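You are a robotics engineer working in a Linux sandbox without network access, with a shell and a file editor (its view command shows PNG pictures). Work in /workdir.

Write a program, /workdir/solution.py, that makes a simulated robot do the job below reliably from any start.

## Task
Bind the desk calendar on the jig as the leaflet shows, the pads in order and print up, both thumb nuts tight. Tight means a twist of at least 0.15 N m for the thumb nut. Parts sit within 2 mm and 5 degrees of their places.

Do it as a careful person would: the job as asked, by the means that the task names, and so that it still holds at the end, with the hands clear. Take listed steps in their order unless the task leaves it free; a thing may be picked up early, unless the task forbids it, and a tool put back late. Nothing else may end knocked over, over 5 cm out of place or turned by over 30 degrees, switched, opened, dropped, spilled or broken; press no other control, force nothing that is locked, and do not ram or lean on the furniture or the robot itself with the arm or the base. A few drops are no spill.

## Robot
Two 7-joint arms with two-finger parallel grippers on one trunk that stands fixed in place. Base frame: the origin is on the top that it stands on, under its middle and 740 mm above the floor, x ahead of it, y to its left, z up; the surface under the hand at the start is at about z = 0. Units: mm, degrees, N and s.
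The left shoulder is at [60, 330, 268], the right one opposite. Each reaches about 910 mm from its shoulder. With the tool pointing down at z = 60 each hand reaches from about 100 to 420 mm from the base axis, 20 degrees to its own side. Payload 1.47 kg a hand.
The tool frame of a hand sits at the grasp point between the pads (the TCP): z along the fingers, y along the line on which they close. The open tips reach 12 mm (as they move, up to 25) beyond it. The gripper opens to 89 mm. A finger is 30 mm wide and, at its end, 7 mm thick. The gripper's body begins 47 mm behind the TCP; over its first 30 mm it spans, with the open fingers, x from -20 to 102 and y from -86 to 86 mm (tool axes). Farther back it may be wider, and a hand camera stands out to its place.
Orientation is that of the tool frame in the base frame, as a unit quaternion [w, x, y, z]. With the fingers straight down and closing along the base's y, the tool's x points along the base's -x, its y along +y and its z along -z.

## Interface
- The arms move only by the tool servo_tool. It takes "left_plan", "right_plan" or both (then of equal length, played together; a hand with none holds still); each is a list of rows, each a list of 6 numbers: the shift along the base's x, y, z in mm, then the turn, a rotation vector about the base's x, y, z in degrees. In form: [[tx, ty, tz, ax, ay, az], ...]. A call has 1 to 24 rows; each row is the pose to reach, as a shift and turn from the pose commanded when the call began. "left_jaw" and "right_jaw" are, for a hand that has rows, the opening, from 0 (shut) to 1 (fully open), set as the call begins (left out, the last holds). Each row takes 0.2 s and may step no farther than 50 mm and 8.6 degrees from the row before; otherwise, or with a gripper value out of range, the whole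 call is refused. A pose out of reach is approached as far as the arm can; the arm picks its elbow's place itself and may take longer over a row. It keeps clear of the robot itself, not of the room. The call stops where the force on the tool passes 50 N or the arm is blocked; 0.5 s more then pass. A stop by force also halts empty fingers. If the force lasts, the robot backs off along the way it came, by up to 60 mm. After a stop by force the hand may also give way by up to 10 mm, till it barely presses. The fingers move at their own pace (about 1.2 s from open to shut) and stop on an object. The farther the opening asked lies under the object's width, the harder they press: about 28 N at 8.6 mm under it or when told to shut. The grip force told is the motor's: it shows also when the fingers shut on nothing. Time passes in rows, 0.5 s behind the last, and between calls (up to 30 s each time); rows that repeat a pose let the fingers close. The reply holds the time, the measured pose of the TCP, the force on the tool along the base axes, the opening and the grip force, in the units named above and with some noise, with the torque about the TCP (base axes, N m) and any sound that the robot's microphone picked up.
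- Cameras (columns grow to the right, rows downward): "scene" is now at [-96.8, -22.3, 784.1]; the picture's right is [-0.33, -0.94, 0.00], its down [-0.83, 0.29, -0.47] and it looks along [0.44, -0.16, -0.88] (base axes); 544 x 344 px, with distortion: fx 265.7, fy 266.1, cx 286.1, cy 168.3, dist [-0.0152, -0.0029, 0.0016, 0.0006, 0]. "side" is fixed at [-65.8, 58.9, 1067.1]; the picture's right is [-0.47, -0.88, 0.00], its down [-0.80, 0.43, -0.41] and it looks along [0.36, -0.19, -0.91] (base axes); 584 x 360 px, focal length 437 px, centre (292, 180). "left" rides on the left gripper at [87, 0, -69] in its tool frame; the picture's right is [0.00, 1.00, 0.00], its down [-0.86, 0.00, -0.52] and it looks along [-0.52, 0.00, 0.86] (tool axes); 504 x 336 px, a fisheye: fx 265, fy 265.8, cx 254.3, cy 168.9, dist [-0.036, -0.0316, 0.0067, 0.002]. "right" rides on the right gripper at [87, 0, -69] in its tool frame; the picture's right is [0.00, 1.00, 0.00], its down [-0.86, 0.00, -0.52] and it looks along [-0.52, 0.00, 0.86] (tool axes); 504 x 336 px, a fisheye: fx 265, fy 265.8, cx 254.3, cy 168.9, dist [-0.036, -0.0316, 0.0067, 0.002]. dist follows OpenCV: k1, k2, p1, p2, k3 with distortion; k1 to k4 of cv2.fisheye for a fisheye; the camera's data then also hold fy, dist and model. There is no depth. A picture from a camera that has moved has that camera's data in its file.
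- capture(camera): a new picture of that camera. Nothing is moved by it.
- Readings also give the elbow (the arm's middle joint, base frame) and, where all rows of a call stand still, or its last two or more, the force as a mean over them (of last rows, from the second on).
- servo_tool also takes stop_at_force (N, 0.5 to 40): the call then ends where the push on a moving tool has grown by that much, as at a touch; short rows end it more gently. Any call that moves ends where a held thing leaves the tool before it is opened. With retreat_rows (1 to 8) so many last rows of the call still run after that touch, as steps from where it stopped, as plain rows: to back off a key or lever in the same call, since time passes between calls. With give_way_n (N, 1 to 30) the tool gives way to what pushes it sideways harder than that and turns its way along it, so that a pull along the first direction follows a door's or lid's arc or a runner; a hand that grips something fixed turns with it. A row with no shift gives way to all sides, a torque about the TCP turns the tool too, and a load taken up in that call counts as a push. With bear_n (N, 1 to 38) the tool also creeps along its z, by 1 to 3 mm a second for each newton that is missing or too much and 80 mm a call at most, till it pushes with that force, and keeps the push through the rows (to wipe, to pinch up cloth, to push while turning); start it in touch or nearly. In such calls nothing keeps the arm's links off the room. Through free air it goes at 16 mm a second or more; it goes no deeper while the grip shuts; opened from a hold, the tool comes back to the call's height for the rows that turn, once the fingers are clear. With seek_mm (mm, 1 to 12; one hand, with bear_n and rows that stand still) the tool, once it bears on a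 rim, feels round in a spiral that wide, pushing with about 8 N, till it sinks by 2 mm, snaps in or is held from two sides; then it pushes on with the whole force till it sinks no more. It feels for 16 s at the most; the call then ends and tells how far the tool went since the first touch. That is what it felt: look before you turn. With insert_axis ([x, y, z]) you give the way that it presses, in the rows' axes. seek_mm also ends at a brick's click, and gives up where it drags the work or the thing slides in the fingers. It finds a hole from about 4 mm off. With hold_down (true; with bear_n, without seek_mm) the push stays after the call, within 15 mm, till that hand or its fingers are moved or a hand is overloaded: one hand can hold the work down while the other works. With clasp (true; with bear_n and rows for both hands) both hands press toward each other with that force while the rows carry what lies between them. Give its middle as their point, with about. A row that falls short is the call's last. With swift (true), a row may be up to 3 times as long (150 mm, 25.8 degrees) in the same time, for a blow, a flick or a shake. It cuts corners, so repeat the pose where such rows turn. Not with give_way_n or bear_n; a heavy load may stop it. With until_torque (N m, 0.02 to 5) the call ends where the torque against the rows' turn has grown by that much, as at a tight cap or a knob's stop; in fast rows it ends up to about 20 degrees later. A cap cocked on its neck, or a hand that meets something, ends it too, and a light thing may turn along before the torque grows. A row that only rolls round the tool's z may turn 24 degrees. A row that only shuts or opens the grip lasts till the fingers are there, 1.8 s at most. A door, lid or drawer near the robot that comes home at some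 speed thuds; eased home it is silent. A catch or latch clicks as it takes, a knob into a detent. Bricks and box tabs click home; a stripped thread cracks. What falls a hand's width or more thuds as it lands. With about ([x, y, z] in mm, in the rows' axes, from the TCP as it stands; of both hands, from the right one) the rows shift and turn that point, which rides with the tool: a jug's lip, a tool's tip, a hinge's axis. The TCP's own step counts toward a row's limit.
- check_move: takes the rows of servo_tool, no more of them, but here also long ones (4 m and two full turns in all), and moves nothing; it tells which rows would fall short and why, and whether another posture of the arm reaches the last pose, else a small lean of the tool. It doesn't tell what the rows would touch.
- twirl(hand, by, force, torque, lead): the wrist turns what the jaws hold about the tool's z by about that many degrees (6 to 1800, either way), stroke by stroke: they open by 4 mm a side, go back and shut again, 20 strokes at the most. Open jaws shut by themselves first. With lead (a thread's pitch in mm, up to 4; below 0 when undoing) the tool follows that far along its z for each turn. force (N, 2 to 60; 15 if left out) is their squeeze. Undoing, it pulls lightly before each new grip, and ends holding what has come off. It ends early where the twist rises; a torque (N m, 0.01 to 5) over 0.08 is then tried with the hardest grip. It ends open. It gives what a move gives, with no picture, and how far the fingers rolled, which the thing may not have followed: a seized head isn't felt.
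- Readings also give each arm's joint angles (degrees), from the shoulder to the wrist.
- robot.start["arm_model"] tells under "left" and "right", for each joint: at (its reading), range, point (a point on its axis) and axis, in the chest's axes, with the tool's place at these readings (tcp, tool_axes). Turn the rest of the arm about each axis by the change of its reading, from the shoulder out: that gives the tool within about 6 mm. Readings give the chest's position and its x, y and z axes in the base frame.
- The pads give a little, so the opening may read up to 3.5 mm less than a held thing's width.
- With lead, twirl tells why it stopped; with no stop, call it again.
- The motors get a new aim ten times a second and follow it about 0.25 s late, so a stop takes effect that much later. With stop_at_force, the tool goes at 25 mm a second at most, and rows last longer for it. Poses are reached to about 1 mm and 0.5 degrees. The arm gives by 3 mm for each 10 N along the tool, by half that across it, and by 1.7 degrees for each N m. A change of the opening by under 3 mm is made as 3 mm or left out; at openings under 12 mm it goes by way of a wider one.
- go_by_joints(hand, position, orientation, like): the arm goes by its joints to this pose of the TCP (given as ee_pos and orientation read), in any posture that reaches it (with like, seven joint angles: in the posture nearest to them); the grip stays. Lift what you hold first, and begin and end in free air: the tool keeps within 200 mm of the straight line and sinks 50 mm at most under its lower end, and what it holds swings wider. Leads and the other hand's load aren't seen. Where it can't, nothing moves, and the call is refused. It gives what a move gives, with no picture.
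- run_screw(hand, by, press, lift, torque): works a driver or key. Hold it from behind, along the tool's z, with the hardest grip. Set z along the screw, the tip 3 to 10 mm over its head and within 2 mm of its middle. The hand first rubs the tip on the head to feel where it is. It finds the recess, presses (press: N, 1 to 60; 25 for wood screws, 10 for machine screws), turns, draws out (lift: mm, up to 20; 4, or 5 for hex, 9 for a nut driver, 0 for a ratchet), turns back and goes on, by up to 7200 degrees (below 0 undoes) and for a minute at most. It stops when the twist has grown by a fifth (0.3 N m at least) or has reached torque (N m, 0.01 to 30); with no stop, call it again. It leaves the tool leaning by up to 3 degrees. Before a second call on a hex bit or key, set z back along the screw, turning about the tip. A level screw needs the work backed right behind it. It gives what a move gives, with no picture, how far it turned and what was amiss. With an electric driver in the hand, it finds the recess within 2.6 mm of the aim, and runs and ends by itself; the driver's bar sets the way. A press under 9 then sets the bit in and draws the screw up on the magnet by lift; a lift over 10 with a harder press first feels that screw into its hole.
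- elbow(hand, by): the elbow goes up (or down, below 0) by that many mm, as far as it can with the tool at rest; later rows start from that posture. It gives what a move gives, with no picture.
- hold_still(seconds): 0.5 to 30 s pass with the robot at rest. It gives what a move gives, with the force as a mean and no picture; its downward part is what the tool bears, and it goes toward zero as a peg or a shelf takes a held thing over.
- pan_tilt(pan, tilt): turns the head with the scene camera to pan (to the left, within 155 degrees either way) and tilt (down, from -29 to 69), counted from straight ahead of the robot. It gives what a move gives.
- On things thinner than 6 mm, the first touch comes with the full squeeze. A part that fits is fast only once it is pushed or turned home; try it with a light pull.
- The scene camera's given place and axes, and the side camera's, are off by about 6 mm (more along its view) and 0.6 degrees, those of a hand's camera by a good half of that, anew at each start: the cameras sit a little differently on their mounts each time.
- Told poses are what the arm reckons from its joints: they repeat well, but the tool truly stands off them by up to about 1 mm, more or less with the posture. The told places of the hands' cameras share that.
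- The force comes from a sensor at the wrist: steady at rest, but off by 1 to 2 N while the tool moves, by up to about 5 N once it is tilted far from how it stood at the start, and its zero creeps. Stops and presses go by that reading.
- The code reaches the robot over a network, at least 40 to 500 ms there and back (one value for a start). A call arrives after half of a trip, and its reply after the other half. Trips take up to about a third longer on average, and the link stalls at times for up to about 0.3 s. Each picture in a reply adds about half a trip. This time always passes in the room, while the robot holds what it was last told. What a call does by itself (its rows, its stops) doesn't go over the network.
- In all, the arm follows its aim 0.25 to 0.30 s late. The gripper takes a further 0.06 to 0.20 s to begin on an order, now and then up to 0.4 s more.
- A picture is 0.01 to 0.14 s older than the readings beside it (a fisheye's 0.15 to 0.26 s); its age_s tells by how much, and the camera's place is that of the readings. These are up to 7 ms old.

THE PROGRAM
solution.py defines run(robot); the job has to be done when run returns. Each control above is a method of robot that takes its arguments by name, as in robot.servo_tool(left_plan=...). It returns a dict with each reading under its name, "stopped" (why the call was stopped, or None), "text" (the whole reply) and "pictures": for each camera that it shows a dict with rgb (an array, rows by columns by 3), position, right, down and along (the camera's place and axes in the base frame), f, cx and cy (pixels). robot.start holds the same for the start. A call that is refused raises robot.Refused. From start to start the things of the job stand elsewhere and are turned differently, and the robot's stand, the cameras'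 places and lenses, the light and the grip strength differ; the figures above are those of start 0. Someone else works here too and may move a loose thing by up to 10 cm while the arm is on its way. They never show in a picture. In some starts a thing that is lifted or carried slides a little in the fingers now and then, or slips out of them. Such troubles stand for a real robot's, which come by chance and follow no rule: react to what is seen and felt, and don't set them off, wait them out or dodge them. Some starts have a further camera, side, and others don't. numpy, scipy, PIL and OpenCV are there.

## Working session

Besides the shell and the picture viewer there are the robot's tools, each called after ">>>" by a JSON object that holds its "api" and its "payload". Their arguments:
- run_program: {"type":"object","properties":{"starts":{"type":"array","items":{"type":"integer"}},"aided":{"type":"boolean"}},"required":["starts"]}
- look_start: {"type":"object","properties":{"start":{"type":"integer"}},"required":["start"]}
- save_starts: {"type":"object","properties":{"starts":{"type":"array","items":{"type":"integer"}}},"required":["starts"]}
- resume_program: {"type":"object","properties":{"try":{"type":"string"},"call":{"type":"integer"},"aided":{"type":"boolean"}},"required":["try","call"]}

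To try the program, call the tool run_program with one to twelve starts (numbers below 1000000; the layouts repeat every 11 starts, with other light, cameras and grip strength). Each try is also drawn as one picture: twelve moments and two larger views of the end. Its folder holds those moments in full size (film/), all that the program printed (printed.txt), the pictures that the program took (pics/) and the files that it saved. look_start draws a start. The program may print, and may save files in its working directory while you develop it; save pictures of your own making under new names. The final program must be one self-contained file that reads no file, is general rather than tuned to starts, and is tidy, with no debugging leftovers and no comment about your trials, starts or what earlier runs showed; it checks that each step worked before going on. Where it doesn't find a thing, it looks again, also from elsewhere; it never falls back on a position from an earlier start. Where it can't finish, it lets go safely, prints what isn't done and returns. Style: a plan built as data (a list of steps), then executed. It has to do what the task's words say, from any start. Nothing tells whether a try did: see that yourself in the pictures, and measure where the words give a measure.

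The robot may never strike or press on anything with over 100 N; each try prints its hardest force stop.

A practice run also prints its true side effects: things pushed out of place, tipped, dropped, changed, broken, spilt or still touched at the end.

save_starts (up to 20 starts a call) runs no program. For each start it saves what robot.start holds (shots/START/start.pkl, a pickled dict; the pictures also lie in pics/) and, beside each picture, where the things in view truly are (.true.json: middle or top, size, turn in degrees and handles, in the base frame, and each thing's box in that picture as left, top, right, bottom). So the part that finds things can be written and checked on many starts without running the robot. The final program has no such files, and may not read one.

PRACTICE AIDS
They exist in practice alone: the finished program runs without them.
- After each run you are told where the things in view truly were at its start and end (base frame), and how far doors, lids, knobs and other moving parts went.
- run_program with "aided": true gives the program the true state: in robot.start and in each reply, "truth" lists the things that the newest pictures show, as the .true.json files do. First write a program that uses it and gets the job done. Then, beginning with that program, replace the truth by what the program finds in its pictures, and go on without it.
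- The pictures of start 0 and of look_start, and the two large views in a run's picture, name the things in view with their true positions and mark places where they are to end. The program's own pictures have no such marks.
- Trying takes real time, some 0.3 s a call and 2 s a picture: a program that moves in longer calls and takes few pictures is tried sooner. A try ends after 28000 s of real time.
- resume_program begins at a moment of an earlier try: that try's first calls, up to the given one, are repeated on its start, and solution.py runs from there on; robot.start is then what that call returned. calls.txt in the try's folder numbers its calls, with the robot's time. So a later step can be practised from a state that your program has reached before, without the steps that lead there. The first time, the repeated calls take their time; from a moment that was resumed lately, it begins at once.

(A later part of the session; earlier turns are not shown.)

```bash
cd /workdir && cat src/4_find.py
```

```text
# ---------------------------------------------------------------- finding things in a picture

def rectangle(width, length, z, x=0.0, y=0.0):
    return np.array([(x + a * width / 2, y + b * length / 2, z) for a, b in ((-1, -1), (1, -1), (1, 1), (-1, 1))])


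def ring(radius, z, x=0.0, y=0.0):
    angles = np.radians(np.arange(0, 360, 10))
    return np.c_[x + radius * np.cos(angles), y + radius * np.sin(angles), np.full(len(angles), z)]


def shape_of(name):
    """The convex bodies whose outline shows this thing, and the openings in its top."""
    if name == "jig":
        return [rectangle(*JIG_SIZE)], [rectangle(POCKET_SIDE, POCKET_SIDE, JIG_SIZE[2], POCKET_X, y)
                                        for y in (-HOLE_Y, HOLE_Y)]
    if name == "binding post":
        head = [rectangle(POST_HEAD, POST_HEAD, z) for z in (0, POST_HEAD_HEIGHT)]
        shaft = [ring(POST_RADIUS, POST_HEAD_HEIGHT), ring(POST_RADIUS, POST_LENGTH - 9),
                 ring(POST_RADIUS - 1, POST_LENGTH)]
        return [np.vstack(head), np.vstack(shaft)], []
    if name == "thumb nut":
        collar = [ring(COLLAR_RADIUS, z) for z in (0, COLLAR_HEIGHT)]
        wheel = [ring(NUT_RADIUS, z) for z in (COLLAR_HEIGHT, NUT_HEIGHT)]
        return [np.vstack(collar), np.vstack(wheel)], []
    sheet = SHEETS[name]
    body = np.vstack([rectangle(*sheet.size[:2], z) for z in (sheet.size[2], 0)])
    return [body], [ring(HOLE_RADIUS, sheet.size[2], sheet.hole_x, y) for y in (-HOLE_Y, HOLE_Y)]


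# How far a held part may well be off where it is expected: across, along and up, and round these.
HELD_FREEDOM = {"binding post": (2, 2, 1, 2, 2, 8), "thumb nut": (2, 2, 0.5, 1, 1, 0), "sheet": (2, 3, 1.5, 3, 1, 2)}
SLANTS = ((0, 0), (0, 15), (0, -15), (12, 0), (-12, 0), (0, 35), (0, -35), (0, 60), (0, -60), (0, 90), (0, -90))
LEANS = (25, 40, 55, 70, 82, 110, 125, 140, 155)
SHAPES = {name: shape_of(name) for name in ["jig", "binding post", "thumb nut", *SHEETS]}


def resting(name, tilt):
    """The pose of a part that is tilted so about its y and touches the level z = 0."""
    return shift(z=-carry(turn(y=tilt), np.vstack(SHAPES[name][0]))[:, 2].min()) @ turn(y=tilt)


def points_in(name, spacing):
    """Points throughout a box round the part, in its own frame."""
    corners = np.vstack(SHAPES[name][0])
    spans = zip(corners.min(axis=0), corners.max(axis=0))
    return np.array(list(itertools.product(*(np.linspace(a, b, int((b - a) / spacing) + 2) for a, b in spans))))


def propped(name, pose):
    """Whether a part at this pose needs something to lean on."""
    return all(abs(tilt_of(pose) - tilt) > 4 for tilt in BRASS.get(name, (0,)))


def resting_freedom(name, pose):
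    """As HELD_FREEDOM, for a part that rests at this pose."""
    if name in BRASS:
        return (5, 5, 2, 0, 8, 15) if propped(name, pose) else (5, 5, 0.5, 0, 0, 15)
    return (5, 5, 2, 2, 3, 3) if propped(name, pose) else (5, 5, 0.5, 0.5, 0.5, 3)


def outline(view, name, pose, top_only=False):
    """Points on the thing's visible edges in its own frame, with their outward directions in the
    picture, and whether each lies on an opening."""
    def flat(points):
        seen = carry(inverse(view.camera) @ pose, points)
        return seen[:, :2] / np.maximum(seen[:, 2:], 1)

    bodies, openings = SHAPES[name]
    if name in SHEETS and facing(view, pose) < 0:
        over = shift(z=SHEETS[name].size[2]) @ turn(x=180)
        bodies, openings = ([carry(over, points) for points in group] for group in (bodies, openings))
    bodies = [bodies[0][:4]] if top_only else bodies
    hulls = [body[cv2.convexHull(np.float32(flat(body)), returnPoints=False)[:, 0]] for body in bodies + openings]
    found = []
    for index, hull in enumerate(hulls):
        sides = np.roll(hull, -1, axis=0) - hull
        pixels = view.project(carry(pose, np.vstack([hull, hull[:1]])))
        run = np.r_[0, np.cumsum(np.linalg.norm(np.diff(pixels, axis=0), axis=1) + 1e-6)]
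        count = int(np.clip(run[-1] / 2, 12, 140))
        along = np.interp((np.arange(count) + 0.5) * run[-1] / count, run, np.arange(len(run)))
        side = along.astype(int)
        points = hull[side] + sides[side] * (along - side)[:, None]
        ahead = unit(view.project(carry(pose, points + 0.1 * unit(sides[side]))) - view.project(carry(pose, points)))
        opening = index >= len(bodies)
        keep = np.ones(count, bool)
        for other in hulls[:len(bodies)]:
            if other is not hull and not opening:
                border = np.float32(flat(other))
                keep &= [cv2.pointPolygonTest(border, tuple(point), False) < 0 for point in flat(points)]
        outward = ahead[:, ::-1] * ((-1, 1) if opening else (1, -1))
        found.append((points[keep], outward[keep], np.full(keep.sum(), opening)))
    return [np.concatenate(column) for column in zip(*found)]


def edges_near(view, image, pixels, outward, reach):
    """The edge within reach of each pixel: how far outward it lies, and how strong it is. In an
    image of one channel, only a fall counts as an edge."""
    steps = np.arange(-reach - 1, reach + 1.01, 0.25)
    line = pixels[:, None] + steps[:, None] * outward[:, None]
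    across = (outward[:, ::-1] * (1, -1))[:, None]
    profile = sum(sample(image, line + k * across, cv2.INTER_CUBIC) for k in (-1, 0, 1)) / 3
    fall = profile[:, :-6] - profile[:, 6:]
    strength = fall if image.ndim == 2 else np.linalg.norm(fall, axis=2)
    steps = steps[3:-3]
    peak = np.clip((strength * np.exp(-0.5 * (steps / reach) ** 2)).argmax(axis=1), 1, len(steps) - 2)
    before, at, after = (strength[np.arange(len(pixels)), peak + k] for k in (-1, 0, 1))
    offset = steps[peak] + 0.25 * np.clip(0.5 * (before - after) / np.minimum(before - 2 * at + after, -1e-6), -1, 1)
    return offset, np.where(np.abs(offset) < reach, at, 0)


@dataclass
class Sighting:
    """A thing's pose as fitted to a picture, and the edges that bear it out."""
    name: str
    pose: np.ndarray
    grain: float        # mm to a pixel
    miss: float         # how many pixels the edges lie off, on average
    shown: float        # the share of its outline that the picture shows
    support: float      # the share of that where an edge lies as it should
    openings: float     # the same for its openings
    points: np.ndarray
    pixels: np.ndarray
    outward: np.ndarray


def fit(view, name, pose, freedom, reach):
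    """Lays the thing's outline on the picture's edges within reach mm of it. freedom tells, across,
    along and up and round these, how far from pose it may well be. A sheet's sides stand out from what
    is behind them in one light and from its top in another, so both outlines are tried."""
    outlines = (True, False) if name in SHEETS and abs(facing(view, pose)) > 0.3 else (False,)
    return min((fit_outline(view, name, pose, freedom, reach, top_only) for top_only in outlines),
               key=lambda seen: seen.miss)


def fit_outline(view, name, pose, freedom, reach, top_only):
    freedom = np.array(freedom, float)
    rough, fine = (view.brass, view.brass) if name in BRASS else (view.likeness(name), view.balanced)
    frame, values = level(*pose[:3, 3], yaw_of(pose)), np.zeros(6)
    own = inverse(frame) @ pose

    def moved(values):
        return frame @ small_motion(values * freedom) @ own

    widest = max(3.0, reach / view.grain(pose[:3, 3]))
    for span in (*np.geomspace(widest, 2.0, 2 + int(np.log2(widest))), 1.5):
        now = moved(values)
        points, outward, opening = outline(view, name, now, top_only)
        pixels = view.project(carry(now, points))
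        shown = view.shows(carry(now, points))
        offset, strength = edges_near(view, rough if span > 3.5 else fine, pixels, outward, span)
        used = shown & (strength > EDGE)
        pixels += offset[:, None] * outward

        def misses(values):
            return ((view.project(carry(moved(values), points)) - pixels) * outward).sum(axis=1)

        scale = max(0.3, span / 4)
        for _ in range(6):
            miss = misses(values)
            slope = np.array([misses(values + 1e-3 * step) - miss for step in np.eye(6)]).T / 1e-3
            weighted = slope.T * used / (scale ** 2 + miss ** 2) / 4
            values -= np.linalg.solve(weighted @ slope + np.eye(6), weighted @ miss + values)
    miss = np.where(used, np.abs(misses(values)), 1.5)
    good, pose = shown & (miss < 0.9), moved(values)
    support, openings = (good[part].sum() / max(shown[part].sum(), 12) for part in (~opening, opening))
    return Sighting(name, pose, view.grain(pose[:3, 3]), (miss[shown].sum() + 1) / (shown.sum() + 1),
                    shown[~opening].mean(), support, openings, points[good], pixels[good], outward[good])


def best_places(view, name, z, inside, around, region, cell, yaws, count=3):
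    """The level poses in region (x, y, reach) where the top view at height z shows this thing's
    colour inside a shape, another one around it and an edge between them; the best come first."""
    x, y, reach = region
    local = np.arange(-260, 261, cell)
    radius = max(np.hypot(*np.meshgrid(local, local))[around(*np.meshgrid(local, local))]) // cell + 1
    local = np.arange(-radius, radius + 1) * cell
    steps = np.arange(-(reach // cell) - radius, reach // cell + radius + 1) * cell
    pixels = view.project(np.stack(np.meshgrid(x + steps, y + steps, z, indexing="ij"), axis=-1)[:, :, 0])
    free = sample(view.free, pixels)
    like = (sample(view.likeness(name), pixels) - 0.5) * free
    rim = cv2.morphologyEx(sample(view.balanced, pixels), cv2.MORPH_GRADIENT, np.ones((3, 3))).max(axis=2)
    rim = np.minimum(rim / 0.2, 1) * free
    scores = []
    for yaw in np.radians(yaws):
        u = local[:, None] * np.cos(yaw) + local * np.sin(yaw)
        v = local * np.cos(yaw) - local[:, None] * np.sin(yaw)
        within, outside = np.float32(inside(u, v)), np.float32(around(u, v) & ~inside(u, v))
        border = cv2.dilate(within, np.ones((3, 3))) * outside
        core = cv2.erode(within, np.ones((5, 5)))
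        score = cv2.filter2D(like, -1, within / within.sum() - outside / outside.sum())
        score += 0.3 * cv2.filter2D(rim, -1, border / border.sum() - 0.5 * core / core.sum())
        scores.append(score[int(radius):-int(radius), int(radius):-int(radius)])
    scores, steps, places = np.array(scores), steps[int(radius):-int(radius)], []
    for _ in range(count):
        k, i, j = np.unravel_index(scores.argmax(), scores.shape)
        places.append((scores[k, i, j], level(x + steps[i], y + steps[j], z, yaws[k])))
        scores[:, np.hypot(steps[:, None] - steps[i], steps - steps[j]) < 30] = -1
    return places


def framed_places(view, name, z, region, cell, count=3):
    """As best_places, but going by the edges round all four sides of a sheet: kraft card hardly
    differs from the desk in colour."""
    x, y, reach = region
    width, length = (round(side / 2 / cell) for side in SHEETS[name].size[:2])
    middle = int(reach / cell) + length + 3
    steps = np.arange(-middle, middle + 1) * cell
    grid = np.stack(np.meshgrid(steps, steps, 0, indexing="ij"), axis=-1)[:, :, 0]
    picture = np.dstack([view.colour * np.float32([20, 7, 2.7]), view.likeness(name) * view.free])
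    top, places = sample(picture, view.project(grid + (x, y, z))), []
    top[x + steps < DESK_BEGINS, :, 3] = 0
    for yaw in range(-90, 90, 3):
        turned, sides = cv2.warpAffine(top, cv2.getRotationMatrix2D((middle, middle), -yaw, 1), top.shape[:2]), []
        for axis, half, run in ((0, width, (2 * length - 4, 1)), (1, length, (1, 2 * width - 2))):
            line = cv2.blur(turned[..., :3], run)
            edge = np.linalg.norm(np.roll(line, 1, axis) - np.roll(line, -1, axis), axis=-1)
            edge = np.minimum(cv2.dilate(edge, np.ones((3, 3))), 1)
            sides += [np.roll(edge, way * half, axis) for way in (1, -1)]
        score = np.sort(sides, axis=0)[:2].mean(axis=0) * cv2.blur(turned[..., 3], (2 * length - 2, 2 * width - 2)) ** 3
        best = np.unravel_index(score.argmax(), score.shape)
        places.append((score[best], level(x, y, z, yaw) @ shift(*grid[best])))
    places.sort(key=lambda place: -place[0])
    return [(score, pose) for index, (score, pose) in enumerate(places)
            if all(apart(pose, better) > 20 for _, better in places[:index])][:count]


def facing(view, pose):
    """The cosine of the angle between a thing's z and the way to the camera."""
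    return unit(carry(inverse(pose), view.camera[:3, 3]))[2]


def coloured_as(view, seen, names=COLOURS, across=(-0.7, 0.7), along=(-0.9, 0.9)):
    """The one of these names whose colour a patch on the top of this flat thing is most like; None
    if the patch is hidden. The patch is given in shares of the half width and half length."""
    top = SHAPES[seen.name][0][0]
    grid = np.stack(np.meshgrid(np.linspace(*across, 7), np.linspace(*along, 21), 1), axis=-1).reshape(-1, 3)
    pixels = view.project(carry(seen.pose, grid * top.max(axis=0)))
    colours = sample(view.colour, pixels)[sample(view.free, pixels) > 0.5]
    if len(colours) < 20:
        return None
    colour = np.median(colours, axis=0)
    return min(names, key=lambda name: np.linalg.norm(colour_offset(colour, name)))


def blank(view, seen):
    """Whether the upper face of a sheet is without print; None if too little of it shows."""
    across, along = np.meshgrid(np.arange(-24, 12), np.arange(-70, 71))
    face = carry(seen.pose, np.c_[across.ravel(), along.ravel(), np.full(across.size, SHEETS[seen.name].size[2])])
    tone = sample(view.colour[..., 2], view.project(face)).reshape(across.shape)
    shown = cv2.erode(np.uint8(view.shows(face).reshape(across.shape)), np.ones((13, 13))) > 0
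    detail = np.abs(cv2.GaussianBlur(tone, (0, 0), 0.8) - cv2.GaussianBlur(tone, (0, 0), 4))
    return np.percentile(detail[shown], 90) < 0.035 if shown.mean() > 0.5 and seen.grain < 1.2 else None


def plausible(view, seen):
    """Whether a sighting of the jig or of a sheet is plain to see, has its colour and lies in free room."""
    over = carry(seen.pose, (0, 0, SHAPES[seen.name][0][0][0, 2] + 3))
    return (seen.shown > 0.5 and (seen.grain < 1.45 or seen.name == "jig")
            and facing(view, seen.pose) > (-0.1 if on_edge(seen) else 0.4)
            and coloured_as(view, seen) == seen.name and view.has_room_at(over))


def best_of(view, sightings):
    """The plausible sighting of the jig or of a sheet that the edges bear out best, if well enough."""
    def borne_out(seen):
        if seen.name == "jig":
            return seen.support > 0.6
        return seen.support + seen.openings - seen.miss > (1.0 if seen.name == "header bar" else 1.15)

    good = [seen for seen in sightings if borne_out(seen) and plausible(view, seen)]
    return max(good, key=lambda seen: seen.support + seen.openings, default=None)


def find_flat(view, name, z, region, cell=2.5, fallen=False):
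    """A sighting of the jig or of a sheet that lies in region with its underside near z, or None.
    A sheet that has fallen may lie aslant, and the bar may stand on its edge."""
    width, length, height = JIG_SIZE if name == "jig" else SHEETS[name].size
    places = best_places(view, name, z + height,
                         lambda u, v: (np.abs(u) <= width / 2) & (np.abs(v) <= length / 2),
                         lambda u, v: (np.abs(u) <= width / 2 + 10) & (np.abs(v) <= length / 2 + 10),
                         region, cell, np.arange(-90, 90, 4))
    if name == "back board":
        places = framed_places(view, name, z + height, region, cell) + places[:2]
    places = [place @ level(0, 0, -height, way) for score, place in places if score > 0.15 for way in (0, 180)]
    sightings = [fit(view, name, place, (10, 10, 5, 0, 0, 10), 2 * cell) for place in places]
    found = best_of(view, sightings)
    if found and name != "jig":
        found = best_of(view, [rested(view, found)])
    if fallen and (found is None or found.miss > 0.35):
        others = [aslant(view, seen) for seen in [seen for seen in sightings if plausible(view, seen)][:1]]
        others += [edgewise(view, place) for place in places if name == "header bar"]
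        other = best_of(view, [seen for seen in others if seen.shown > 0.7 and upheld(view, seen)])
        found = other if other and (found is None or other.miss < found.miss - 0.1) else found
    return found if found is None or not fallen or upheld(view, found) else None


def upheld(view, seen):
    """Whether a sheet touches the desk or one of the view's screens."""
    points = carry(seen.pose, points_in(seen.name, 5))
    return points[:, 2].min() < 7 or gap_to_boxes(points[None], 0, view.screens) < 7


def on_edge(seen):
    return seen.name == "header bar" and abs(seen.pose[2, 0]) > 0.98


def edgewise(view, place):
    """The sighting of the bar as it stands on its edge on the desk, near this level pose."""
    name = "header bar"
    poses = (at_height(place, 0) @ shift(-SHEETS[name].size[2] / 2, along) @ resting(name, 90) for along in (-15, 0, 15))
    return min((fit(view, name, pose, (8, 10, 0.5, 0, 2, 5), 8.0) for pose in poses), key=lambda seen: seen.miss)


def rested(view, seen):
    """The sighting of a level sheet, set down on whatever lies about that high under it."""
    top, sightings = carry(seen.pose, [(0, 0, SHEETS[seen.name].size[2])]), []
    for floor in {0, RAIL_HEIGHT, *view.floors_at(seen.pose[:3, 3], 30)}:
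        if abs(seen.pose[2, 3] - floor) < 7:
            place = view.on_level(view.project(top), top[0, 2] - seen.pose[2, 3] + floor)[0]
            sightings.append(fit(view, seen.name, level(*place[:2], floor, yaw_of(seen.pose)), (5, 5, 0.3, 0, 0, 3), 2.0))
    return min(sightings or [seen], key=lambda seen: seen.miss)


def aslant(view, seen):
    """The sighting of a sheet that is free to tilt, and to lie the other way round."""
    for turns, reach in ((SLANTS, 8.0), (SLANTS[:5], 4.0), (((0, 0, 0), (0, 0, 180)), 2.0)):
        seen = min((fit(view, seen.name, seen.pose @ turn(*way), (8, 8, 12, 12, 15, 6), reach) for way in turns),
                   key=lambda seen: seen.miss)
    return seen


def find_leaflet(view, jig):
    """The pose of the middle of the leaflet's lower edge, or None."""
    half = LEAFLET_WIDTH / 2
    (score, pose), = best_places(
        view, "leaflet", 8.0, lambda u, v: (u >= 0) & (u <= 36) & (np.abs(v) <= half),
        lambda u, v: (u >= -12) & (u <= 36) & (np.abs(v) <= half + 30),
        (jig[0, 3] + 200, jig[1, 3] + 80, 240), 4.0, np.arange(-20, 21, 2), 1)
    return pose @ shift(z=-8) if score > 0.35 else None


def rests_of(name, tilt):
    """The poses, so far as they look different, of a brass part that rests at this tilt."""
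    yaws = range(0, 360, 10) if tilt % 180 else range(0, 90, 15) if name == "binding post" else (0,)
    return [turn(z=yaw) @ resting(name, tilt) for yaw in yaws]


def silhouette(view, name, pose, corner, size):
    """The pixels that a brass part covers in a window of the picture."""
    mask = np.zeros(size[::-1], np.uint8)
    for body in SHAPES[name][0]:
        hull = cv2.convexHull(np.int32(np.round(8 * (view.project(carry(pose, body)) - corner))))
        cv2.fillConvexPoly(mask, hull, 1, shift=3)
    return mask


def without(view, things, screens=()):
    """The view with these things, each a name and a pose, blotted out, and with these screens."""
    rest = copy.copy(view)
    rest.screens = screens
    for name, pose in things:
        mask = silhouette(view, name, pose, np.zeros(2), view.free.shape[::-1])
        rest.free = rest.free * (1 - cv2.dilate(mask, np.ones((9, 9))))
    return rest


def brass_blobs(view):
    """Each patch of brass in the picture, as the corner of a window and the mask within it."""
    blue = cv2.GaussianBlur(view.colour[..., 1], (0, 0), 0.7)
    near = cv2.dilate(np.uint8(blue < -0.4), np.ones((7, 7))) > 0
    mask = near & ((blue < -0.28) & (view.brass > 0.06) | (view.brass > 0.16)) & (view.free > 0.5)
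    mask = cv2.morphologyEx(np.uint8(mask), cv2.MORPH_CLOSE, np.ones((3, 3)))
    for contour in cv2.findContours(mask, cv2.RETR_EXTERNAL, cv2.CHAIN_APPROX_NONE)[0]:
        x, y, width, height = cv2.boundingRect(contour)
        margin = max(width, height)
        corner = np.array([x - margin, y - margin])
        blob, hull = np.zeros((2, height + 2 * margin, width + 2 * margin), np.uint8)
        cv2.drawContours(blob, [contour - corner], 0, 1, cv2.FILLED)
        cv2.fillConvexPoly(hull, cv2.convexHull(contour - corner), 1)
        if blob.sum() >= 25:
            window = np.stack(np.meshgrid(*map(np.arange, blob.shape[::-1])), axis=-1) + corner
            glint = sample(view.colour[..., 2], window) > 0.3
            yield corner, blob | hull & glint


def middle_of(mask):
    return np.argwhere(mask).mean(axis=0)[::-1]


def middle_of_brass(name):
    return 0, 0, 0.45 * POST_LENGTH if name == "binding post" else 0.7 * NUT_HEIGHT


def laid_on(view, name, rest, floor, corner, blob):
    """How well the part, resting so, can cover the blob, and the pose in which it does."""
    middle = middle_of_brass(name)
    height = floor + carry(rest, middle)[2]
    pose = shift(*view.on_level([corner + middle_of(blob)], height)[0] - carry(rest, middle)) @ rest
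    for _ in range(2):
        mask = silhouette(view, name, pose, corner, blob.shape[::-1])
        if mask.any():
            now, then = view.on_level([corner + middle_of(mask), corner + middle_of(blob)], height)
            pose = shift(*then - now) @ pose
    mask = silhouette(view, name, pose, corner, blob.shape[::-1])
    return (mask & blob).sum() / (mask | blob).sum(), pose


def gap_to_screens(view, name, pose):
    """How far a brass part at this pose is from the nearest of the view's screens."""
    points = np.vstack(SHAPES[name][0])
    if name == "binding post":
        points = np.vstack([points, *(ring(POST_RADIUS, z) for z in range(6, 42, 3))])
    return gap_to_boxes(carry(pose, points)[None], 0, view.screens)


def made_out(view, corner, blob, floors, tilts):
    """The sighting that explains a patch of brass best, as a part that rests at one of these heights
    and at one of the tilts given for its name; None if that is not plain."""
    matches = []
    for floor, name in itertools.product(floors, tilts):
        for tilt in tilts[name]:
            laid = [laid_on(view, name, rest, floor, corner, blob) for rest in rests_of(name, tilt)]
            laid = [(overlap, pose) for overlap, pose in laid
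                    if tilt in BRASS[name] or abs(gap_to_screens(view, name, pose)) < 4]
            laid.sort(key=lambda match: -match[0])
            matches += [(overlap, name, pose, floor) for overlap, pose in laid[:4 if tilt % 180 else 1]]
    least, readings = max([0.5] + [match[0] - 0.15 for match in matches]), []
    for overlap, name, pose, floor in matches:
        seen = fit(view, name, pose, resting_freedom(name, pose), 2.0) if overlap > least else None
        if seen and gap_to_screens(view, name, seen.pose) > -4:
            doubt = seen.miss + 0.18 * toppled(seen) + 0.15 * (floor > 0) - 0.5 * bore_shown(view, seen)
            readings.append((doubt, seen))
    if not readings:
        return None
    seen = min(readings, key=lambda reading: reading[0])[1]
    support, least_free, coarsest = (0.75, 0.9, 1.1) if toppled(seen) else (0.7, 0.8, 1.6)
    free = sample(view.free, view.project(carry(seen.pose, outline(view, seen.name, seen.pose)[0]))).mean()
    return seen if seen.support > support and free > least_free and seen.shown > 0.55 and seen.grain < coarsest else None


def lacks_brass(view, name, pose):
    """Whether the view shows the place where a brass part has its axis, and no brass there."""
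    top = POST_LENGTH if name == "binding post" else NUT_HEIGHT
    axis = carry(pose, np.linspace((0, 0, 0.3 * top), (0, 0, 0.9 * top), 16))
    pixels = view.project(axis)[view.shows(axis)]
    return len(pixels) > 7 and np.mean(sample(view.colour[..., 1], pixels) < -0.25) < 0.3


def bore_shown(view, seen):
    """From 0 to 1, how plainly a nut's dark bore shows where the sighting has it."""
    if seen.name != "thumb nut" or facing(view, seen.pose) > -0.3:
        return 0.0
    bore, rim = (sample(view.colour[..., 2], view.project(carry(seen.pose, ring(radius, 0)))) for radius in (1.4, 5.2))
    return float(np.clip((np.percentile(rim, 25) - np.percentile(bore, 15) - 0.25) / 0.5, 0, 1))


def toppled(part):
    return part.name in BRASS and tilt_of(part.pose) > 20


def find_brass(view, fallen):
    """Sightings of the posts and nuts that rest on the desk or on the view's screens, and the places
    of brass that could not be made out. Parts with the fallen names may also lean on a screen."""
    found, doubts = [], []
    for corner, blob in brass_blobs(view):
        def place(floor):
            return view.on_level([corner + middle_of(blob)], floor + 8)

        grain = view.grain(place(0))
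        if grain > 2.2 or not 100 < blob.sum() * grain ** 2 < 2000:
            continue
        nearby = view.floors_at(place(0)[0], 80)
        floors = {0} | {floor for floor in nearby if floor in view.floors_at(place(floor)[0], 2)}
        seen = made_out(view, corner, blob, floors, BRASS) if grain < 1.6 else None
        if seen is None and nearby and grain < 1.2:
            seen = made_out(view, corner, blob, floors, {name: LEANS for name in fallen if name in BRASS})
        if seen:
            found.append(seen)
        else:
            doubts.append(place(max(floors))[0])
    return found, doubts
```

```bash
cd /workdir && cat src/5_hand.py src/6_space.py
```

```text
# ---------------------------------------------------------------- the hands

class Hand:
    """One arm with its gripper and its camera."""

    def __init__(self, robot, side, reading):
        self.robot, self.side, self.reading = robot, side, reading
        self.arm = Arm(side, reading)
        self.mount = np.zeros(6)
        self.jig = None     # where the jig stands as this hand reckons
        self.part = None    # what it holds
        self.grip = None    # the tool's pose in the frame of that part
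        self.sure = False   # whether a picture has borne that grip out

    def read(self, name):
        return np.array(self.reading[f"{self.side}_{name}"], float)

    @property
    def pose(self):
        pose = shift(*self.read("ee_pos"))
        pose[:3, :3] = Rotation.from_quat(np.roll(self.read("orientation"), -1)).as_matrix()
        return pose

    @property
    def posture(self):
        return self.read("joint angles")

    @property
    def opening(self):
        return float(self.read("opening"))

    def call(self, control, **arguments):
        """Calls one of the robot's controls, and tells why it was stopped, or None."""
        try:
            reply = getattr(self.robot, control)(**arguments)
        except self.robot.Refused as refusal:
            raise Refusal(f"the robot refused {control}: {refusal}") from None
        self.reading.update(reply)
        if self.slipped:
            raise Trouble(f"the {self.part.name} slipped out of the fingers")
        return reply.get("stopped")

    @property
    def slipped(self):
        """Whether the fingers have closed past the part that they held."""
        return self.part is not None and self.opening < width_in(self.part.name, self.grip) - 4.5

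    def photograph(self):
        """A new picture. Its place is reckoned from the TCP, so that what it shows and what the
        fingers do share one frame."""
        self.call("capture", camera=self.side)
        picture = self.reading["pictures"][self.side]
        axes = np.array([picture["right"], picture["down"], picture["along"]]).T
        return dict(picture, position=self.read("ee_pos") - axes @ TCP_IN_CAMERA)

    def play(self, rows, opening=None, **stops):
        if opening is not None:
            stops[f"{self.side}_jaw"] = float(np.clip(opening / FULL_OPENING, 0, 1))
        return self.call("servo_tool", **{f"{self.side}_plan": np.round(rows, 3).tolist()}, **stops)

    def slide(self, goal, row=30.0, opening=None, **stops):
        """Goes straight toward goal in rows of this length, and tells what stopped it, or None."""
        while True:
            step = difference(self.pose, goal)
            count = int(max(np.linalg.norm(step[:3]) / row, np.linalg.norm(step[3:]) / 7)) + 1
            shares = np.arange(1, min(count, 23) + 1) / count
            stopped = self.play(np.outer(np.r_[shares, shares[-1]], step), opening, **stops)
            if stopped or count <= 23:
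                return stopped
            if np.abs(difference(self.pose, goal)).sum() > np.abs(step).sum() - 2:
                return "the arm gets no farther"

    def move(self, goal, row=30.0, opening=None, **stops):
        """Goes straight to goal, through what should be free air."""
        for _ in range(2):
            stopped = self.slide(goal, row, opening, **stops)
            if stopped:
                break
            if np.abs(difference(self.pose, goal)).max() < 4:
                return
        raise Trouble(f"the {self.side} hand did not get through ({stopped or 'out of reach'})")

    def trace(self, poses):
        """Goes through these poses, which lie a row apart, in what should be free air."""
        for first in range(0, len(poses), 22):
            rows = [difference(self.pose, pose) for pose in poses[first:first + 22]]
            stopped = self.play(rows + rows[-1:])
            if stopped or np.abs(difference(self.pose, poses[first:first + 22][-1])).max() > 4:
                raise Trouble(f"the {self.side} hand did not get through ({stopped or 'out of reach'})")

    def settle(self, goal, row=10.0):
        """Goes to a goal nearby as exactly as the joints, which stick a little, allow."""
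        for _ in range(3):
            self.move(goal, row)
            error = difference(self.pose, goal)
            if np.hypot(*error[:2]) < 0.5 and np.abs(error[2:]).max() < 1:
                return

    def lower(self, depth, row=1.5, force=3.0):
        """Goes down by depth or till something is touched, and tells whether that happened."""
        return self.slide(shift(z=-depth) @ self.pose, row, stop_at_force=force) is not None

    def ease_down(self, goal, enough, force):
        """Lowers the tool toward goal till it is under the height enough, and tells whether it got
        there. Where it is held up, it eases off and tries beside: the way that it was pushed, and
        in a widening spiral."""
        centre, deepest, tries = goal, np.inf, 0
        self.settle(at_height(goal, self.pose[2, 3]))
        aim, free = goal, self.read("force")
        while tries < 16:
            self.slide(aim, 2.0, stop_at_force=force)
            if self.pose[2, 3] < enough:
                return True
            if self.pose[2, 3] < deepest - 2.5:
                centre, deepest, tries = aim, self.pose[2, 3], 0
            tries += 1
            push = self.read("force") - free
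            centre = shift(*np.clip(0.4 * push[:2], -0.8, 0.8)) @ centre if push[2] > 2.5 else centre
            bearing, radius = 2.4 * tries, 0.5 * np.sqrt(tries)
            aim = nudged(centre, radius * np.array([np.cos(bearing), np.sin(bearing), 0, 0, 0, 0.4 * np.sin(tries)]))
            self.slide(shift(z=2 + 0.7 * max(push[2] - 1, 0)) @ self.pose)
            for _ in range(2):
                self.slide(at_height(aim, self.pose[2, 3]))
        return False

    def rise(self, height, row=25.0):
        """Goes straight up till the TCP is at least this high."""
        if self.pose[2, 3] < height - 5:
            self.move(at_height(self.pose, height), row)

    def jaws(self, opening):
        self.play(np.zeros((4 + int(abs(opening - self.opening) / 12), 6)), opening)

    def twirl(self):
        """Gives the nut between the fingers two turns, and returns the twist that stopped them, if any."""
        stopped = self.call("twirl", hand=self.side, by=720, force=25, torque=TIGHTENING_TORQUE, lead=THREAD_PITCH) or ""
        told = re.search(r"([0-9.]+) N m", stopped)
        return float(told[1]) if told else TIGHTENING_TORQUE * ("torque asked" in stopped)

    def go(self, posture):
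        """Goes to this posture by the joints. Where the robot finds no way to it, the arm goes so
        till it is some degrees short of it, and the tool goes straight on from there."""
        way = posture - self.posture
        for short in (0, 20, 40):
            stop = posture - way * min(1.0, short / np.abs(way).max())
            pose = self.arm.tool_at(stop)
            orientation = np.roll(Rotation.from_matrix(pose[:3, :3]).as_quat(), 1)
            try:
                stopped = self.call("go_by_joints", hand=self.side, position=pose[:3, 3].tolist(),
                                    orientation=orientation.tolist(), like=np.round(stop, 2).tolist())
            except Refusal:
                continue
            if stopped:
                raise Trouble(f"the {self.side} arm was stopped on its way ({stopped})")
            if short:
                self.move(self.arm.tool_at(posture))
            return
        raise Trouble(f"the robot finds no way for its {self.side} arm")

    def load(self):
        """Balls round the held part, in the tool frame."""
        if self.part is None:
            return None
        centres = carry(inverse(self.grip), points_in(self.part.name, 22))
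        return np.c_[centres, np.full(len(centres), 5.0)]


@dataclass(eq=False)
class Part:
    name: str
    pose: np.ndarray
    grain: float = 0.0      # of the picture that told this pose
    step: tuple = None      # the step of the plan that has bound it, if any
    print_down: bool = False

    def update(self, seen):
        """Takes the sighting's pose; of poses that look alike, the one nearest to its own."""
        poses = [seen.pose]
        if on_edge(seen):
            poses += [seen.pose @ shift(z=SHEETS[self.name].size[2]) @ turn(y=180)]
        if self.name == "header bar":
            poses += [pose @ turn(z=180) for pose in poses]
        elif self.name in BRASS and abs(seen.pose[2, 2]) > 0.5:
            poses = [seen.pose @ turn(z=spin) for spin in range(0, 360, 90 if self.name == "binding post" else 1)]
        self.pose = max(poses, key=lambda pose: np.sum(pose[:3, :3] * self.pose[:3, :3]))
        self.grain = seen.grain

    def boxes(self):
        bodies = SHAPES[self.name][0]
        return [box(self.pose, *zip(body.min(axis=0) * (1, 1, 0), body.max(axis=0))) for body in bodies]


def rack_boxes(card):
    """The piece of pad board, with its two rails, that a card lies on."""
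    foot = level(card[0, 3], card[1, 3], 0, yaw_of(card))
    rails = [box(foot, (-47, 47), (y - 6, y + 6), (0, RAIL_HEIGHT)) for y in (-50, 50)]
    return rails + [box(foot, (-47, 47), (-93, 93), (0, 7))]


# ---------------------------------------------------------------- moving about the desk

class Desk:
    """The robot at its desk: what stands where, and how the arms get about in it."""

    def __init__(self, robot):
        self.robot = robot
        reading = dict(robot.start)
        self.hands = [Hand(robot, side, reading) for side in ("left", "right")]
        self.jig = None
        self.leaflet = None
        self.parts = []
        self.racks = {}     # for a sheet's name, boxes round the rack that it was found on
        self.lifted = set()  # the names of the parts that have been picked up
        self.parking = {}

    def other(self, hand):
        return self.hands[hand is self.hands[0]]

    def loose(self, *names):
        held = [hand.part for hand in self.hands]
        return [part for part in self.parts if part.name in names and not part.step and part not in held]

    def in_the_way(self):
        """The loose parts that lie on the jig or lean on it, sheets first."""
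        return [part for part in self.loose(*SHEETS) + self.loose(*BRASS)
                if apart(part.pose, self.jig) < 100 and (part.pose[2, 3] > 20 or propped(part.name, part.pose))]

    def bound_brass(self):
        return [(part.name, part.pose) for part in self.parts if part.step and part.name in BRASS]

    def missing(self):
        """The names of the parts that are not on record as often as the plan needs them."""
        needed, known = [name for name, _ in PLAN], [part.name for part in self.parts]
        return [name for name in dict.fromkeys(needed) if known.count(name) < needed.count(name)]

    def stack(self):
        """The height of what is bound so far."""
        return JIG_SIZE[2] + sum(SHEETS[part.name].size[2] for part in self.parts if part.step and part.name in SHEETS)

    def fixtures(self):
        """Boxes round the jig, its foot and the racks."""
        return [box(self.jig, (-26, 26), (-85, 85), (0, 30)), box(self.jig, (-10, 10), (-101, 101), (0, 7)),
                *itertools.chain(*self.racks.values())]

    def low_boxes(self, skip=None):
        """Boxes round the desk itself and all that is on it but the part skip."""
        return [box(np.eye(4), (-2000, 2000), (-2000, 2000), (-99, -9)), *self.fixtures(),
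                *(part_box for part in self.parts if part is not skip for part_box in part.boxes())]

    def ease(self, hand, postures, opening, low, idle=None, load=None):
        """How freely the arm holds these postures: 1 with room to spare, under 0 when it does not.
        idle is the other arm's posture, if not its present one."""
        other = self.other(hand)
        centres, radii = hand.arm.balls(postures, opening, load)
        beyond, sizes = other.arm.balls(other.posture if idle is None else idle, FULL_OPENING)
        robot = np.vstack([np.c_[beyond[0], sizes], MAST_BALLS, HEAD_BALLS])
        link = np.r_[ARM_BALLS[:, 0], np.full(len(radii) - len(ARM_BALLS), 7)]
        shoulder, arm, wrist, tool, forearm = (
            (centres[:, links], radii[links])
            for links in (link <= 2, link >= 2, link >= 5, link == 7, (link == 5) | (link == 6)))
        return min(
            1.0,
            gap_to_boxes(*arm, room_boxes(self.jig)) / 40,
            gap_to_boxes(*arm, [leaflet_box(self.leaflet)]) / 25,
            gap_between(*arm, robot[:, :3], robot[:, 3]) / 35,
            gap_between(*wrist, *shoulder) / 35,
            gap_to_boxes(*forearm, low) / 30,
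            ((centres[..., 2] - radii)[:, (link >= 3) & (radii > 15)].min() - 10) / 7,
            gap_to_boxes(*tool, low) / 7,
            min(hand.arm.comfort(posture) for posture in np.atleast_2d(postures)) / 20)

    def reach(self, hand, poses, opening, low, idle=None, beat=0.0):
        """The ease and the first posture of the best way through these poses, if it beats beat."""
        best = (beat, None)
        gripper = gripper_balls(opening)
        centres = np.array([carry(pose, gripper[:, :3]) for pose in poses])
        most = min(1.0, gap_to_boxes(centres, gripper[:, 3], [*low, leaflet_box(self.leaflet)]) / 7)
        for swivel in (0, -20, 20, -40, 40, -60):
            strain = abs(swivel) / 400
            first = hand.arm.solve(poses[0], swivel) if most - strain > best[0] else None
            if first is None and swivel == 0:
                break
            postures = None if first is None else hand.arm.through(first, poses)
            if postures is not None:
                ease = self.ease(hand, postures, opening, low, idle) - strain
                best = (ease, first) if ease > best[0] else best
        return best

    def way_ease(self, hand, start, goal):
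        """The ease of the way from one posture to another, as go_by_joints takes it."""
        postures = np.linspace(start, goal, int(np.abs(goal - start).max() / 5) + 3)
        track = (hand.arm.links(postures)[:, 7] @ hand.arm.tool)[:, :3, 3]
        stray = np.linalg.norm(track - np.linspace(track[0], track[-1], len(track)), axis=1).max()
        if stray > 170 or track[:, 2].min() < max(min(track[0, 2], track[-1, 2]), TRAVEL_HEIGHT) - 30:
            return -1.0
        return self.ease(hand, postures[1:], hand.opening, self.low_boxes(hand.part), load=hand.load())

    def route(self, hand, start, goal):
        """The postures that lead from start to goal: by way of another one where the direct way is tight."""
        here, there = (self.way_ease(hand, end, end) for end in (start, goal))
        least, ease, route = min(here, LEAST_EASE), self.way_ease(hand, start, goal), [goal]
        chance = np.random.default_rng(0)
        for wanted in np.linspace(max(least, 0.8 * min(here, there)), least, 1000 if there >= least else 0):
            if ease >= wanted:
                return route
            shares = chance.uniform(0.25, 0.75) + chance.uniform(-0.3, 0.3, 7) * (0.3, 1, 0.3, 1, 1, 1, 1)
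            via = start + shares * (goal - start) + chance.normal(size=7) * (12, 12, 8, 25, 0, 0, 20)
            via[4:6] = 0, 180 - via[3] - via[1] * np.cos(np.radians(via[2]))
            first = self.way_ease(hand, start, via)
            both = min(first, self.way_ease(hand, via, goal)) if first > ease else -1
            if both > ease:
                ease, route = both, [via, goal]
        raise Trouble(f"the {hand.side} arm has no free way")

    def travel(self, hand, goal):
        """Takes the arm to this posture, high over all that is on the desk."""
        hand.rise(TRAVEL_HEIGHT)
        if np.abs(goal - hand.posture).max() > 2:
            for posture in self.route(hand, hand.posture, goal):
                hand.go(posture)
            hand.call("hold_still", seconds=0.5)

    def low_track(self, hand, goal):
        """Tool poses, a row apart, that take the hand's load toward this posture just clear of
        what is on the desk: what slips out then does not fall far."""
        start = hand.arm.follow(hand.posture, above(hand.pose))
        if start is None:
            raise Trouble(f"the {hand.side} arm cannot lift its load")
        track, route = [hand.pose], self.route(hand, start, goal)
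        for begin, end in zip([start, *route], route):
            for tool in hand.arm.links(np.linspace(begin, end, 300))[:, 7] @ hand.arm.tool:
                step = difference(track[-1], tool)
                if np.hypot(*step[:2]) > 22 or np.linalg.norm(step[3:]) > 6:
                    track.append(tool)
        track.append(hand.arm.tool_at(goal))
        balls = np.vstack([gripper_balls(hand.opening), hand.load()])
        things = self.low_boxes(hand.part) + [box(np.eye(4), (-2000, 2000), (-2000, 2000), (-99, RAIL_HEIGHT))]
        heights = [next((z for z in np.arange(40, TRAVEL_HEIGHT, 5) if gap_to_boxes(
            carry(at_height(tool, z), balls[:, :3])[None], balls[:, 3], things) > 10), TRAVEL_HEIGHT) for tool in track]
        rows = np.arange(len(track))
        ramps = np.array(heights) - 15 * np.maximum(np.abs(rows - rows[:, None]) - 1, 0)
        return [at_height(tool, z) for tool, z in zip(track, ramps.max(axis=1))]

    def haul(self, hand, goal, ahead):
        """Carries the hand's load to under this posture, by the low way if that leaves the arm
        fit for the poses ahead, else by the high one."""
        track, low = self.low_track(hand, goal), self.low_boxes(hand.part)
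        planned, postures = hand.arm.through(goal, ahead), hand.arm.through(hand.posture, track + ahead)
        wanted = min(0.4, 0.7 * self.ease(hand, [hand.posture, *planned], hand.opening, low))
        if postures is not None and self.ease(hand, postures, hand.opening, low) > max(wanted, LEAST_EASE) and (
                gap_to_boxes(*hand.arm.balls(postures, hand.opening, hand.load()), [leaflet_box(self.leaflet)]) > 5):
            hand.move(track[0], 15.0)
            hand.trace(track[1:])
        else:
            self.travel(hand, goal)

    def parks(self, hand):
        """Postures in which the arm may wait on its own side: two plain ones, and two with the
        shoulder turned out of the other arm's way."""
        if hand in self.parking:
            return self.parking[hand]
        found, room = [], [*room_boxes(self.jig), leaflet_box(self.leaflet)]
        for swivels in ((0, 25), (-135,)):
            roomy = []
            for bearing in (45, 30, 10, -10):
                foot = level(*hand.arm.shoulder[:2], 0, hand.arm.outward * bearing)
                postures = (hand.arm.solve(foot @ level(330, 0, 230, 180) @ DOWN, swivel) for swivel in swivels)
                roomy += [posture for posture in postures if posture is not None and gap_to_boxes(
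                    *hand.arm.balls(posture, FULL_OPENING), room) > 28][:1]
            found += roomy[:1] + roomy[1:][-1:]
        self.parking[hand] = found or [hand.posture]
        return self.parking[hand]

    def park(self, hand, posture=None):
        posture = self.parks(hand)[0] if posture is None else posture
        if np.abs(hand.posture - posture).max() > 15:
            self.travel(hand, posture)

    def make_room(self, hand, idle=None):
        """Parks the other arm; this one steps aside first if it is in the way of that."""
        try:
            self.park(self.other(hand), idle)
        except Trouble:
            self.park(hand)
            self.park(self.other(hand), idle)


def above(tool):
    """This tool pose, raised to the height for travel."""
    return at_height(tool, TRAVEL_HEIGHT)
```

```bash
cd /workdir && cat src/7a_grips.py
```

```text
# ---------------------------------------------------------------- how to take a part

@dataclass
class Choice:
    """One way to take a part to a seat."""
    merit: float
    hand: Hand
    grip: np.ndarray        # the tool's pose in the part's frame
    idle: np.ndarray        # the other arm's posture meanwhile
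    posture: np.ndarray     # the arm's posture above the part


def width_of(name):
    return {"binding post": 2 * POST_RADIUS, "thumb nut": 2 * NUT_RADIUS}.get(name) or SHEETS[name].size[0]


def slant_of(name, grip):
    """How far a sheet is turned about its length from lying square between the fingers."""
    across, along = np.degrees(np.arctan2((grip[2, 1], grip[0, 2]), (grip[0, 1], -grip[2, 2])))
    return along + wrapped(across - along, 180) if name in SHEETS else 0.0


def width_in(name, grip):
    slant = np.radians(abs(slant_of(name, grip)))
    return width_of(name) * abs(np.cos(slant)) + (SHEETS[name].size[2] * np.sin(slant) if name in SHEETS else 0)


def clear_opening(name):
    return width_of(name) + 15


def grip_at(name, along, height, yaw, tilt):
    """The tool's pose with the middle of its fingertips so far along a line across the part, and
    their lowest corner at this height; a tilt raises the camera's side."""
    tips = shift(along, 0, height + FINGER_WIDTH / 2 * abs(np.sin(np.radians(tilt))))
    return turn(z=yaw) @ tips @ DOWN @ turn(y=tilt) @ shift(z=-tip_depth(width_of(name)))


def grips_of(part, to_bind):
    """The grips on a part as pairs of a strain and the tool's pose in the part's frame: those with
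    which it can be bound, or those that only get it out of an awkward place or right it."""
    name, yaws = part.name, range(0, 360, 15)
    if name in SHEETS:
        return grips_of_sheet(part, to_bind)
    if toppled(part):
        return [] if to_bind else grips_of_toppled(part)
    if name == "thumb nut":
        ways = [(0, 0)] if to_bind else [(-7, 0), (7, 0), (-5, 15), (6, 12), (-6, -12), (-7, 30), (7, -27)]
        return [(abs(tilt) / 100, grip_at(name, along, 3.5, yaw, tilt)) for along, tilt in ways for yaw in yaws]
    return [(abs(tilt) / 70, grip_at(name, 5, 30 - abs(tilt) / 8, yaw, tilt))
            for tilt in (0, 15, 30, -20) for yaw in yaws]


def grips_of_sheet(part, to_bind):
    """Grips across a sheet, with the fingers closing level; they reach under it where there is room.
    A sheet that lies print down is taken near one end, with the tool leaning far, to be turned over."""
    name, grips = part.name, []
    slant = np.degrees(np.arctan2(-part.pose[2, 0], part.pose[2, 2]))
    square = inverse(resting(name, slant))
    places = (0, -12, 12, -23, 23) if to_bind else (0, -35, 35, -55, 55)
    for yaw, tilt, along in itertools.product((90, -90), (0, 10, 20, 30, 40, -10, -20), places):
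        room = carry(part.pose @ square @ turn(z=yaw), (along, 0, 0))[2]
        middle = along + FINGER_WIDTH / 2 * np.sign(tilt) * (1 - np.cos(np.radians(tilt)))
        for strain, height in ((0.0, -2.5 - 0.05 * abs(tilt)), (0.3, SHEETS[name].size[2] / 2 - 2)):
            if strain or room > 6:
                grip = square @ grip_at(name, middle, height, yaw, tilt)
                grips.append((strain + abs(tilt) / 80 + abs(along) / 200, grip))
    if part.print_down and abs(slant) <= SQUARE:
        grips += [(-1.0, grip_at(name, 32, SHEETS[name].size[2] / 2 - 2, yaw, tilt))
                  for yaw in (90, -90) for tilt in (50, 58)]
    return [] if to_bind and (part.print_down or abs(slant) > SQUARE) else grips


def grips_of_toppled(part):
    """Grips with which toppled brass can be turned toward upright, and some that only move it."""
    name = part.name
    tilt = next((tilt for tilt in BRASS[name] if abs(tilt - tilt_of(part.pose)) <= 4), tilt_of(part.pose))
    rest = resting(name, tilt)
    x, _, z = carry(rest, middle_of_brass(name))
    grips = [(0.0, grip_at(name, along, height, 180, lean)) for along, height, lean in RIGHTING.get(tilt, ())]
    grips += [(0.7, shift(x) @ grip_at(name, along, max(0.5, z - 13), yaw, lean))
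              for along in (0, -9, 9) for yaw in (0, 180) for lean in (0, 15)]
    return [(strain, turn(z=spin) @ inverse(rest) @ grip)
            for strain, grip in grips for spin in (range(0, 360, 30) if tilt == 180 else (0,))]


def rest_for(name, grip):
    """How a part that is held so is set down: a sheet that is held aslant so that it falls flat, and
    brass as nearly upright as the hand can lean over the desk."""
    if name in SHEETS:
        slant = slant_of(name, grip)
        return resting(name, np.clip(slant, -52, 52) if abs(slant) > SQUARE else 0)
    square = turn(z=-yaw_of(grip))
    ahead, _, up = (square @ grip)[:3, 2]
    lean = np.degrees(np.arctan2(-ahead, -up))
    return inverse(square) @ resting(name, -lean if lean < -40 else min(0, MOST_LEAN - lean)) @ square


def serves(hand):
    """Whether the held part can be bound with this grip: a sheet has to be held square and near its
    middle, a post from above and a nut on the tool's axis."""
    name = hand.part.name
    tips = carry(hand.grip, (0, 0, tip_depth(width_of(name))))
    if not hand.sure or hand.part.print_down:
        return False
    if name == "thumb nut":
        return np.hypot(*tips[:2]) < 3 and tilt_of(hand.grip) > 175
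    if name == "binding post":
        return tilt_of(hand.grip) > 140 and tips[2] > 18
    return abs(tips[1]) < 32 and abs(slant_of(name, hand.grip)) <= SQUARE


def seats_of(name, slot, stack):
    """The poses in the jig's frame in which this part may go on a stack so high."""
    if name == "binding post":
        return [level(POCKET_X, POCKET_YS[slot], JIG_SIZE[2] - POCKET_DEPTH, yaw) for yaw in range(0, 360, 90)]
    if name == "thumb nut":
        return [level(POCKET_X, POCKET_YS[slot], stack, yaw) for yaw in range(0, 360, 30)]
    hole_x = SHEETS[name].hole_x
    return [level(POCKET_X - hole_x, 0, stack, yaw) for yaw in ((0,) if hole_x else (0, 180))]


def spare_seats(desk, part):
    """Poses in the jig's frame at the roomiest place on the desk between the arms. As the part was
    of no use as it lay, its own place counts as taken, and a quarter turn from there comes first."""
    things = [*desk.low_boxes()[1:], leaflet_box(desk.leaflet @ shift(-30))]
    spots = [(x, y, 15.0) for x in range(230, 440, 20) for y in range(-220, 160, 20)]
    x, y, _ = max(spots, key=lambda spot: gap_to_boxes(np.array([[spot]]), 0, things))
    return [inverse(desk.jig) @ level(x, y, 0, yaw_of(part.pose) + yaw) for yaw in range(90, 450, 30)]


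def overturning(name, grip):
    """Whether a sheet is held so as to be turned over."""
    return name in SHEETS and abs(grip[1, 2]) > 0.71


def poses_at(hand, name, grip, seat):
    """The tool's poses just over a seat, with the turns that start a nut on its post or that swing
    a sheet over its far end like a page."""
    over = hand.jig @ shift(z=10) @ seat
    if overturning(name, grip):
        way = -np.sign(grip[1, 2])
        half = way * SHEETS[name].size[1] / 2
        return [over @ shift(y=(2 * share - 1) * half) @ turn(x=way * OVERTURN * share) @ shift(y=half) @ grip
                for share in np.linspace(0, 1, 9)]
    screwed = name == "thumb nut" and seat[2, 3] > JIG_SIZE[2]
    return [over @ grip @ turn(z=roll) for roll in ((0, 65, 130, 195) if screwed else (0,))]


def best_seat(desk, hand, part, grip, seats, idle=None, beat=0.0):
    """The ease, the posture above it and the seat that suit this grip best."""
    best, low, rest = (beat, None, None), desk.low_boxes(part), rest_for(part.name, grip)
    for seat in seats:
        poses = poses_at(hand, part.name, grip, seat @ rest)
        ease, posture = desk.reach(hand, [above(poses[0]), *poses], clear_opening(part.name), low, idle, best[0])
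        if posture is not None:
            best = (ease, posture, seat @ rest)
    return best


def hidden(part, tool, low):
    """Whether something stands between the part and the camera as the hand comes down to it."""
    line = np.linspace(part.pose[:3, 3] + (0, 0, 8), carry(shift(z=35) @ tool, CAMERA_IN_TOOL), 12)
    return gap_to_boxes(line[None, 1:], 9, low) < 0


def shunned(hand, tool, mishaps):
    """The strain that is added for a tool pose near those at which this hand has failed."""
    return sum(0.4 * np.exp(-(np.linalg.norm(difference(failed, tool)) / 30) ** 2)
               for culprit, failed in mishaps if culprit is hand)


def choose(desk, part, seats, grips, mishaps):
    """The best way to take this part to one of the seats, or None."""
    options, low = [], desk.low_boxes(part)
    for hand, (strain, grip) in itertools.product(desk.hands, grips):
        strain += 0.3 * hidden(part, part.pose @ grip, low) + shunned(hand, part.pose @ grip, mishaps)
        for index, idle in enumerate(desk.parks(desk.other(hand))):
            bother = 0.05 * index + (0.05 + abs(idle[2]) / 1000) * (np.abs(desk.other(hand).posture - idle).max() > 15)
            options.append((strain + bother, hand, idle, grip))
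    best, opening = None, clear_opening(part.name)
    for strain, hand, idle, grip in sorted(options, key=lambda option: option[0]):
        beat = LEAST_EASE if best is None else best.merit + strain + 0.03
        if beat >= 1:
            break
        tool = part.pose @ grip
        ease, posture = desk.reach(hand, [above(tool), shift(z=3) @ tool], opening, low, idle, beat)
        if posture is not None:
            seat_ease, seat_posture, _ = best_seat(desk, hand, part, grip, seats, idle, beat)
            if seat_posture is not None:
                best = Choice(min(ease, seat_ease) - strain, hand, grip, idle, posture)
    return best


def choose_drag(desk, part, mishaps):
    """The best way to draw a part out of a tight place with shut fingers pressed on it, and the
    shift to draw it by; or None."""
    points, low = carry(part.pose, points_in(part.name, 15)), desk.low_boxes(part)
    points[:, 2] = np.maximum(points[:, 2], points[:, 2].min() + 3)
    middle = (points.min(axis=0) + points.max(axis=0)) / 2
    things = [leaflet_box(desk.leaflet), *(thing for thing in low if top_of(thing) > points[:, 2].min())]
    spare = (desk.jig @ spare_seats(desk, part)[0])[:3, 3]

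    def promise(way):
        gaps = [min(30, gap_to_boxes((points + share * way)[None], 0, things)) for share in (0.2, 0.4, 0.6, 0.8, 1)]
        return np.mean(gaps) + 2 * min(gaps) - np.linalg.norm((middle + way - spare)[:2]) / 10

    way = max((carry(turn(z=bearing), (DRAG, 0, 0)) for bearing in range(0, 360, 15)), key=promise)
    contacts = [middle + along * part.pose[:3, 1] for along in ((0, -35, 35) if part.name in SHEETS else (0,))]
    best, surface = None, carry(part.pose, points_in(part.name, 4))
    for hand, contact, yaw, aside, lean in itertools.product(desk.hands, contacts, range(0, 360, 30), (0, -12, 12), (0, 25)):
        height = surface[np.hypot(*(surface - contact)[:, :2].T) < 10, 2].max()
        tool = level(*contact[:2], height + 2 + lean / 4, yaw) @ shift(aside) @ DOWN @ turn(y=lean) @ shift(z=-tip_depth(0))
        strain = (lean + abs(aside) + np.linalg.norm(contact - middle) / 2) / 100
        strain += 0.3 * hidden(part, tool, low) + shunned(hand, tool, mishaps)
        for idle in desk.parks(desk.other(hand)):
            beat = LEAST_EASE if best is None else best.merit + strain + 0.03
            ease, posture = desk.reach(hand, [above(tool), tool, shift(*way) @ tool], 0.0, low, idle, beat)
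            if posture is not None:
                best = Choice(ease - strain, hand, inverse(part.pose) @ tool, idle, posture)
    return best, way
```

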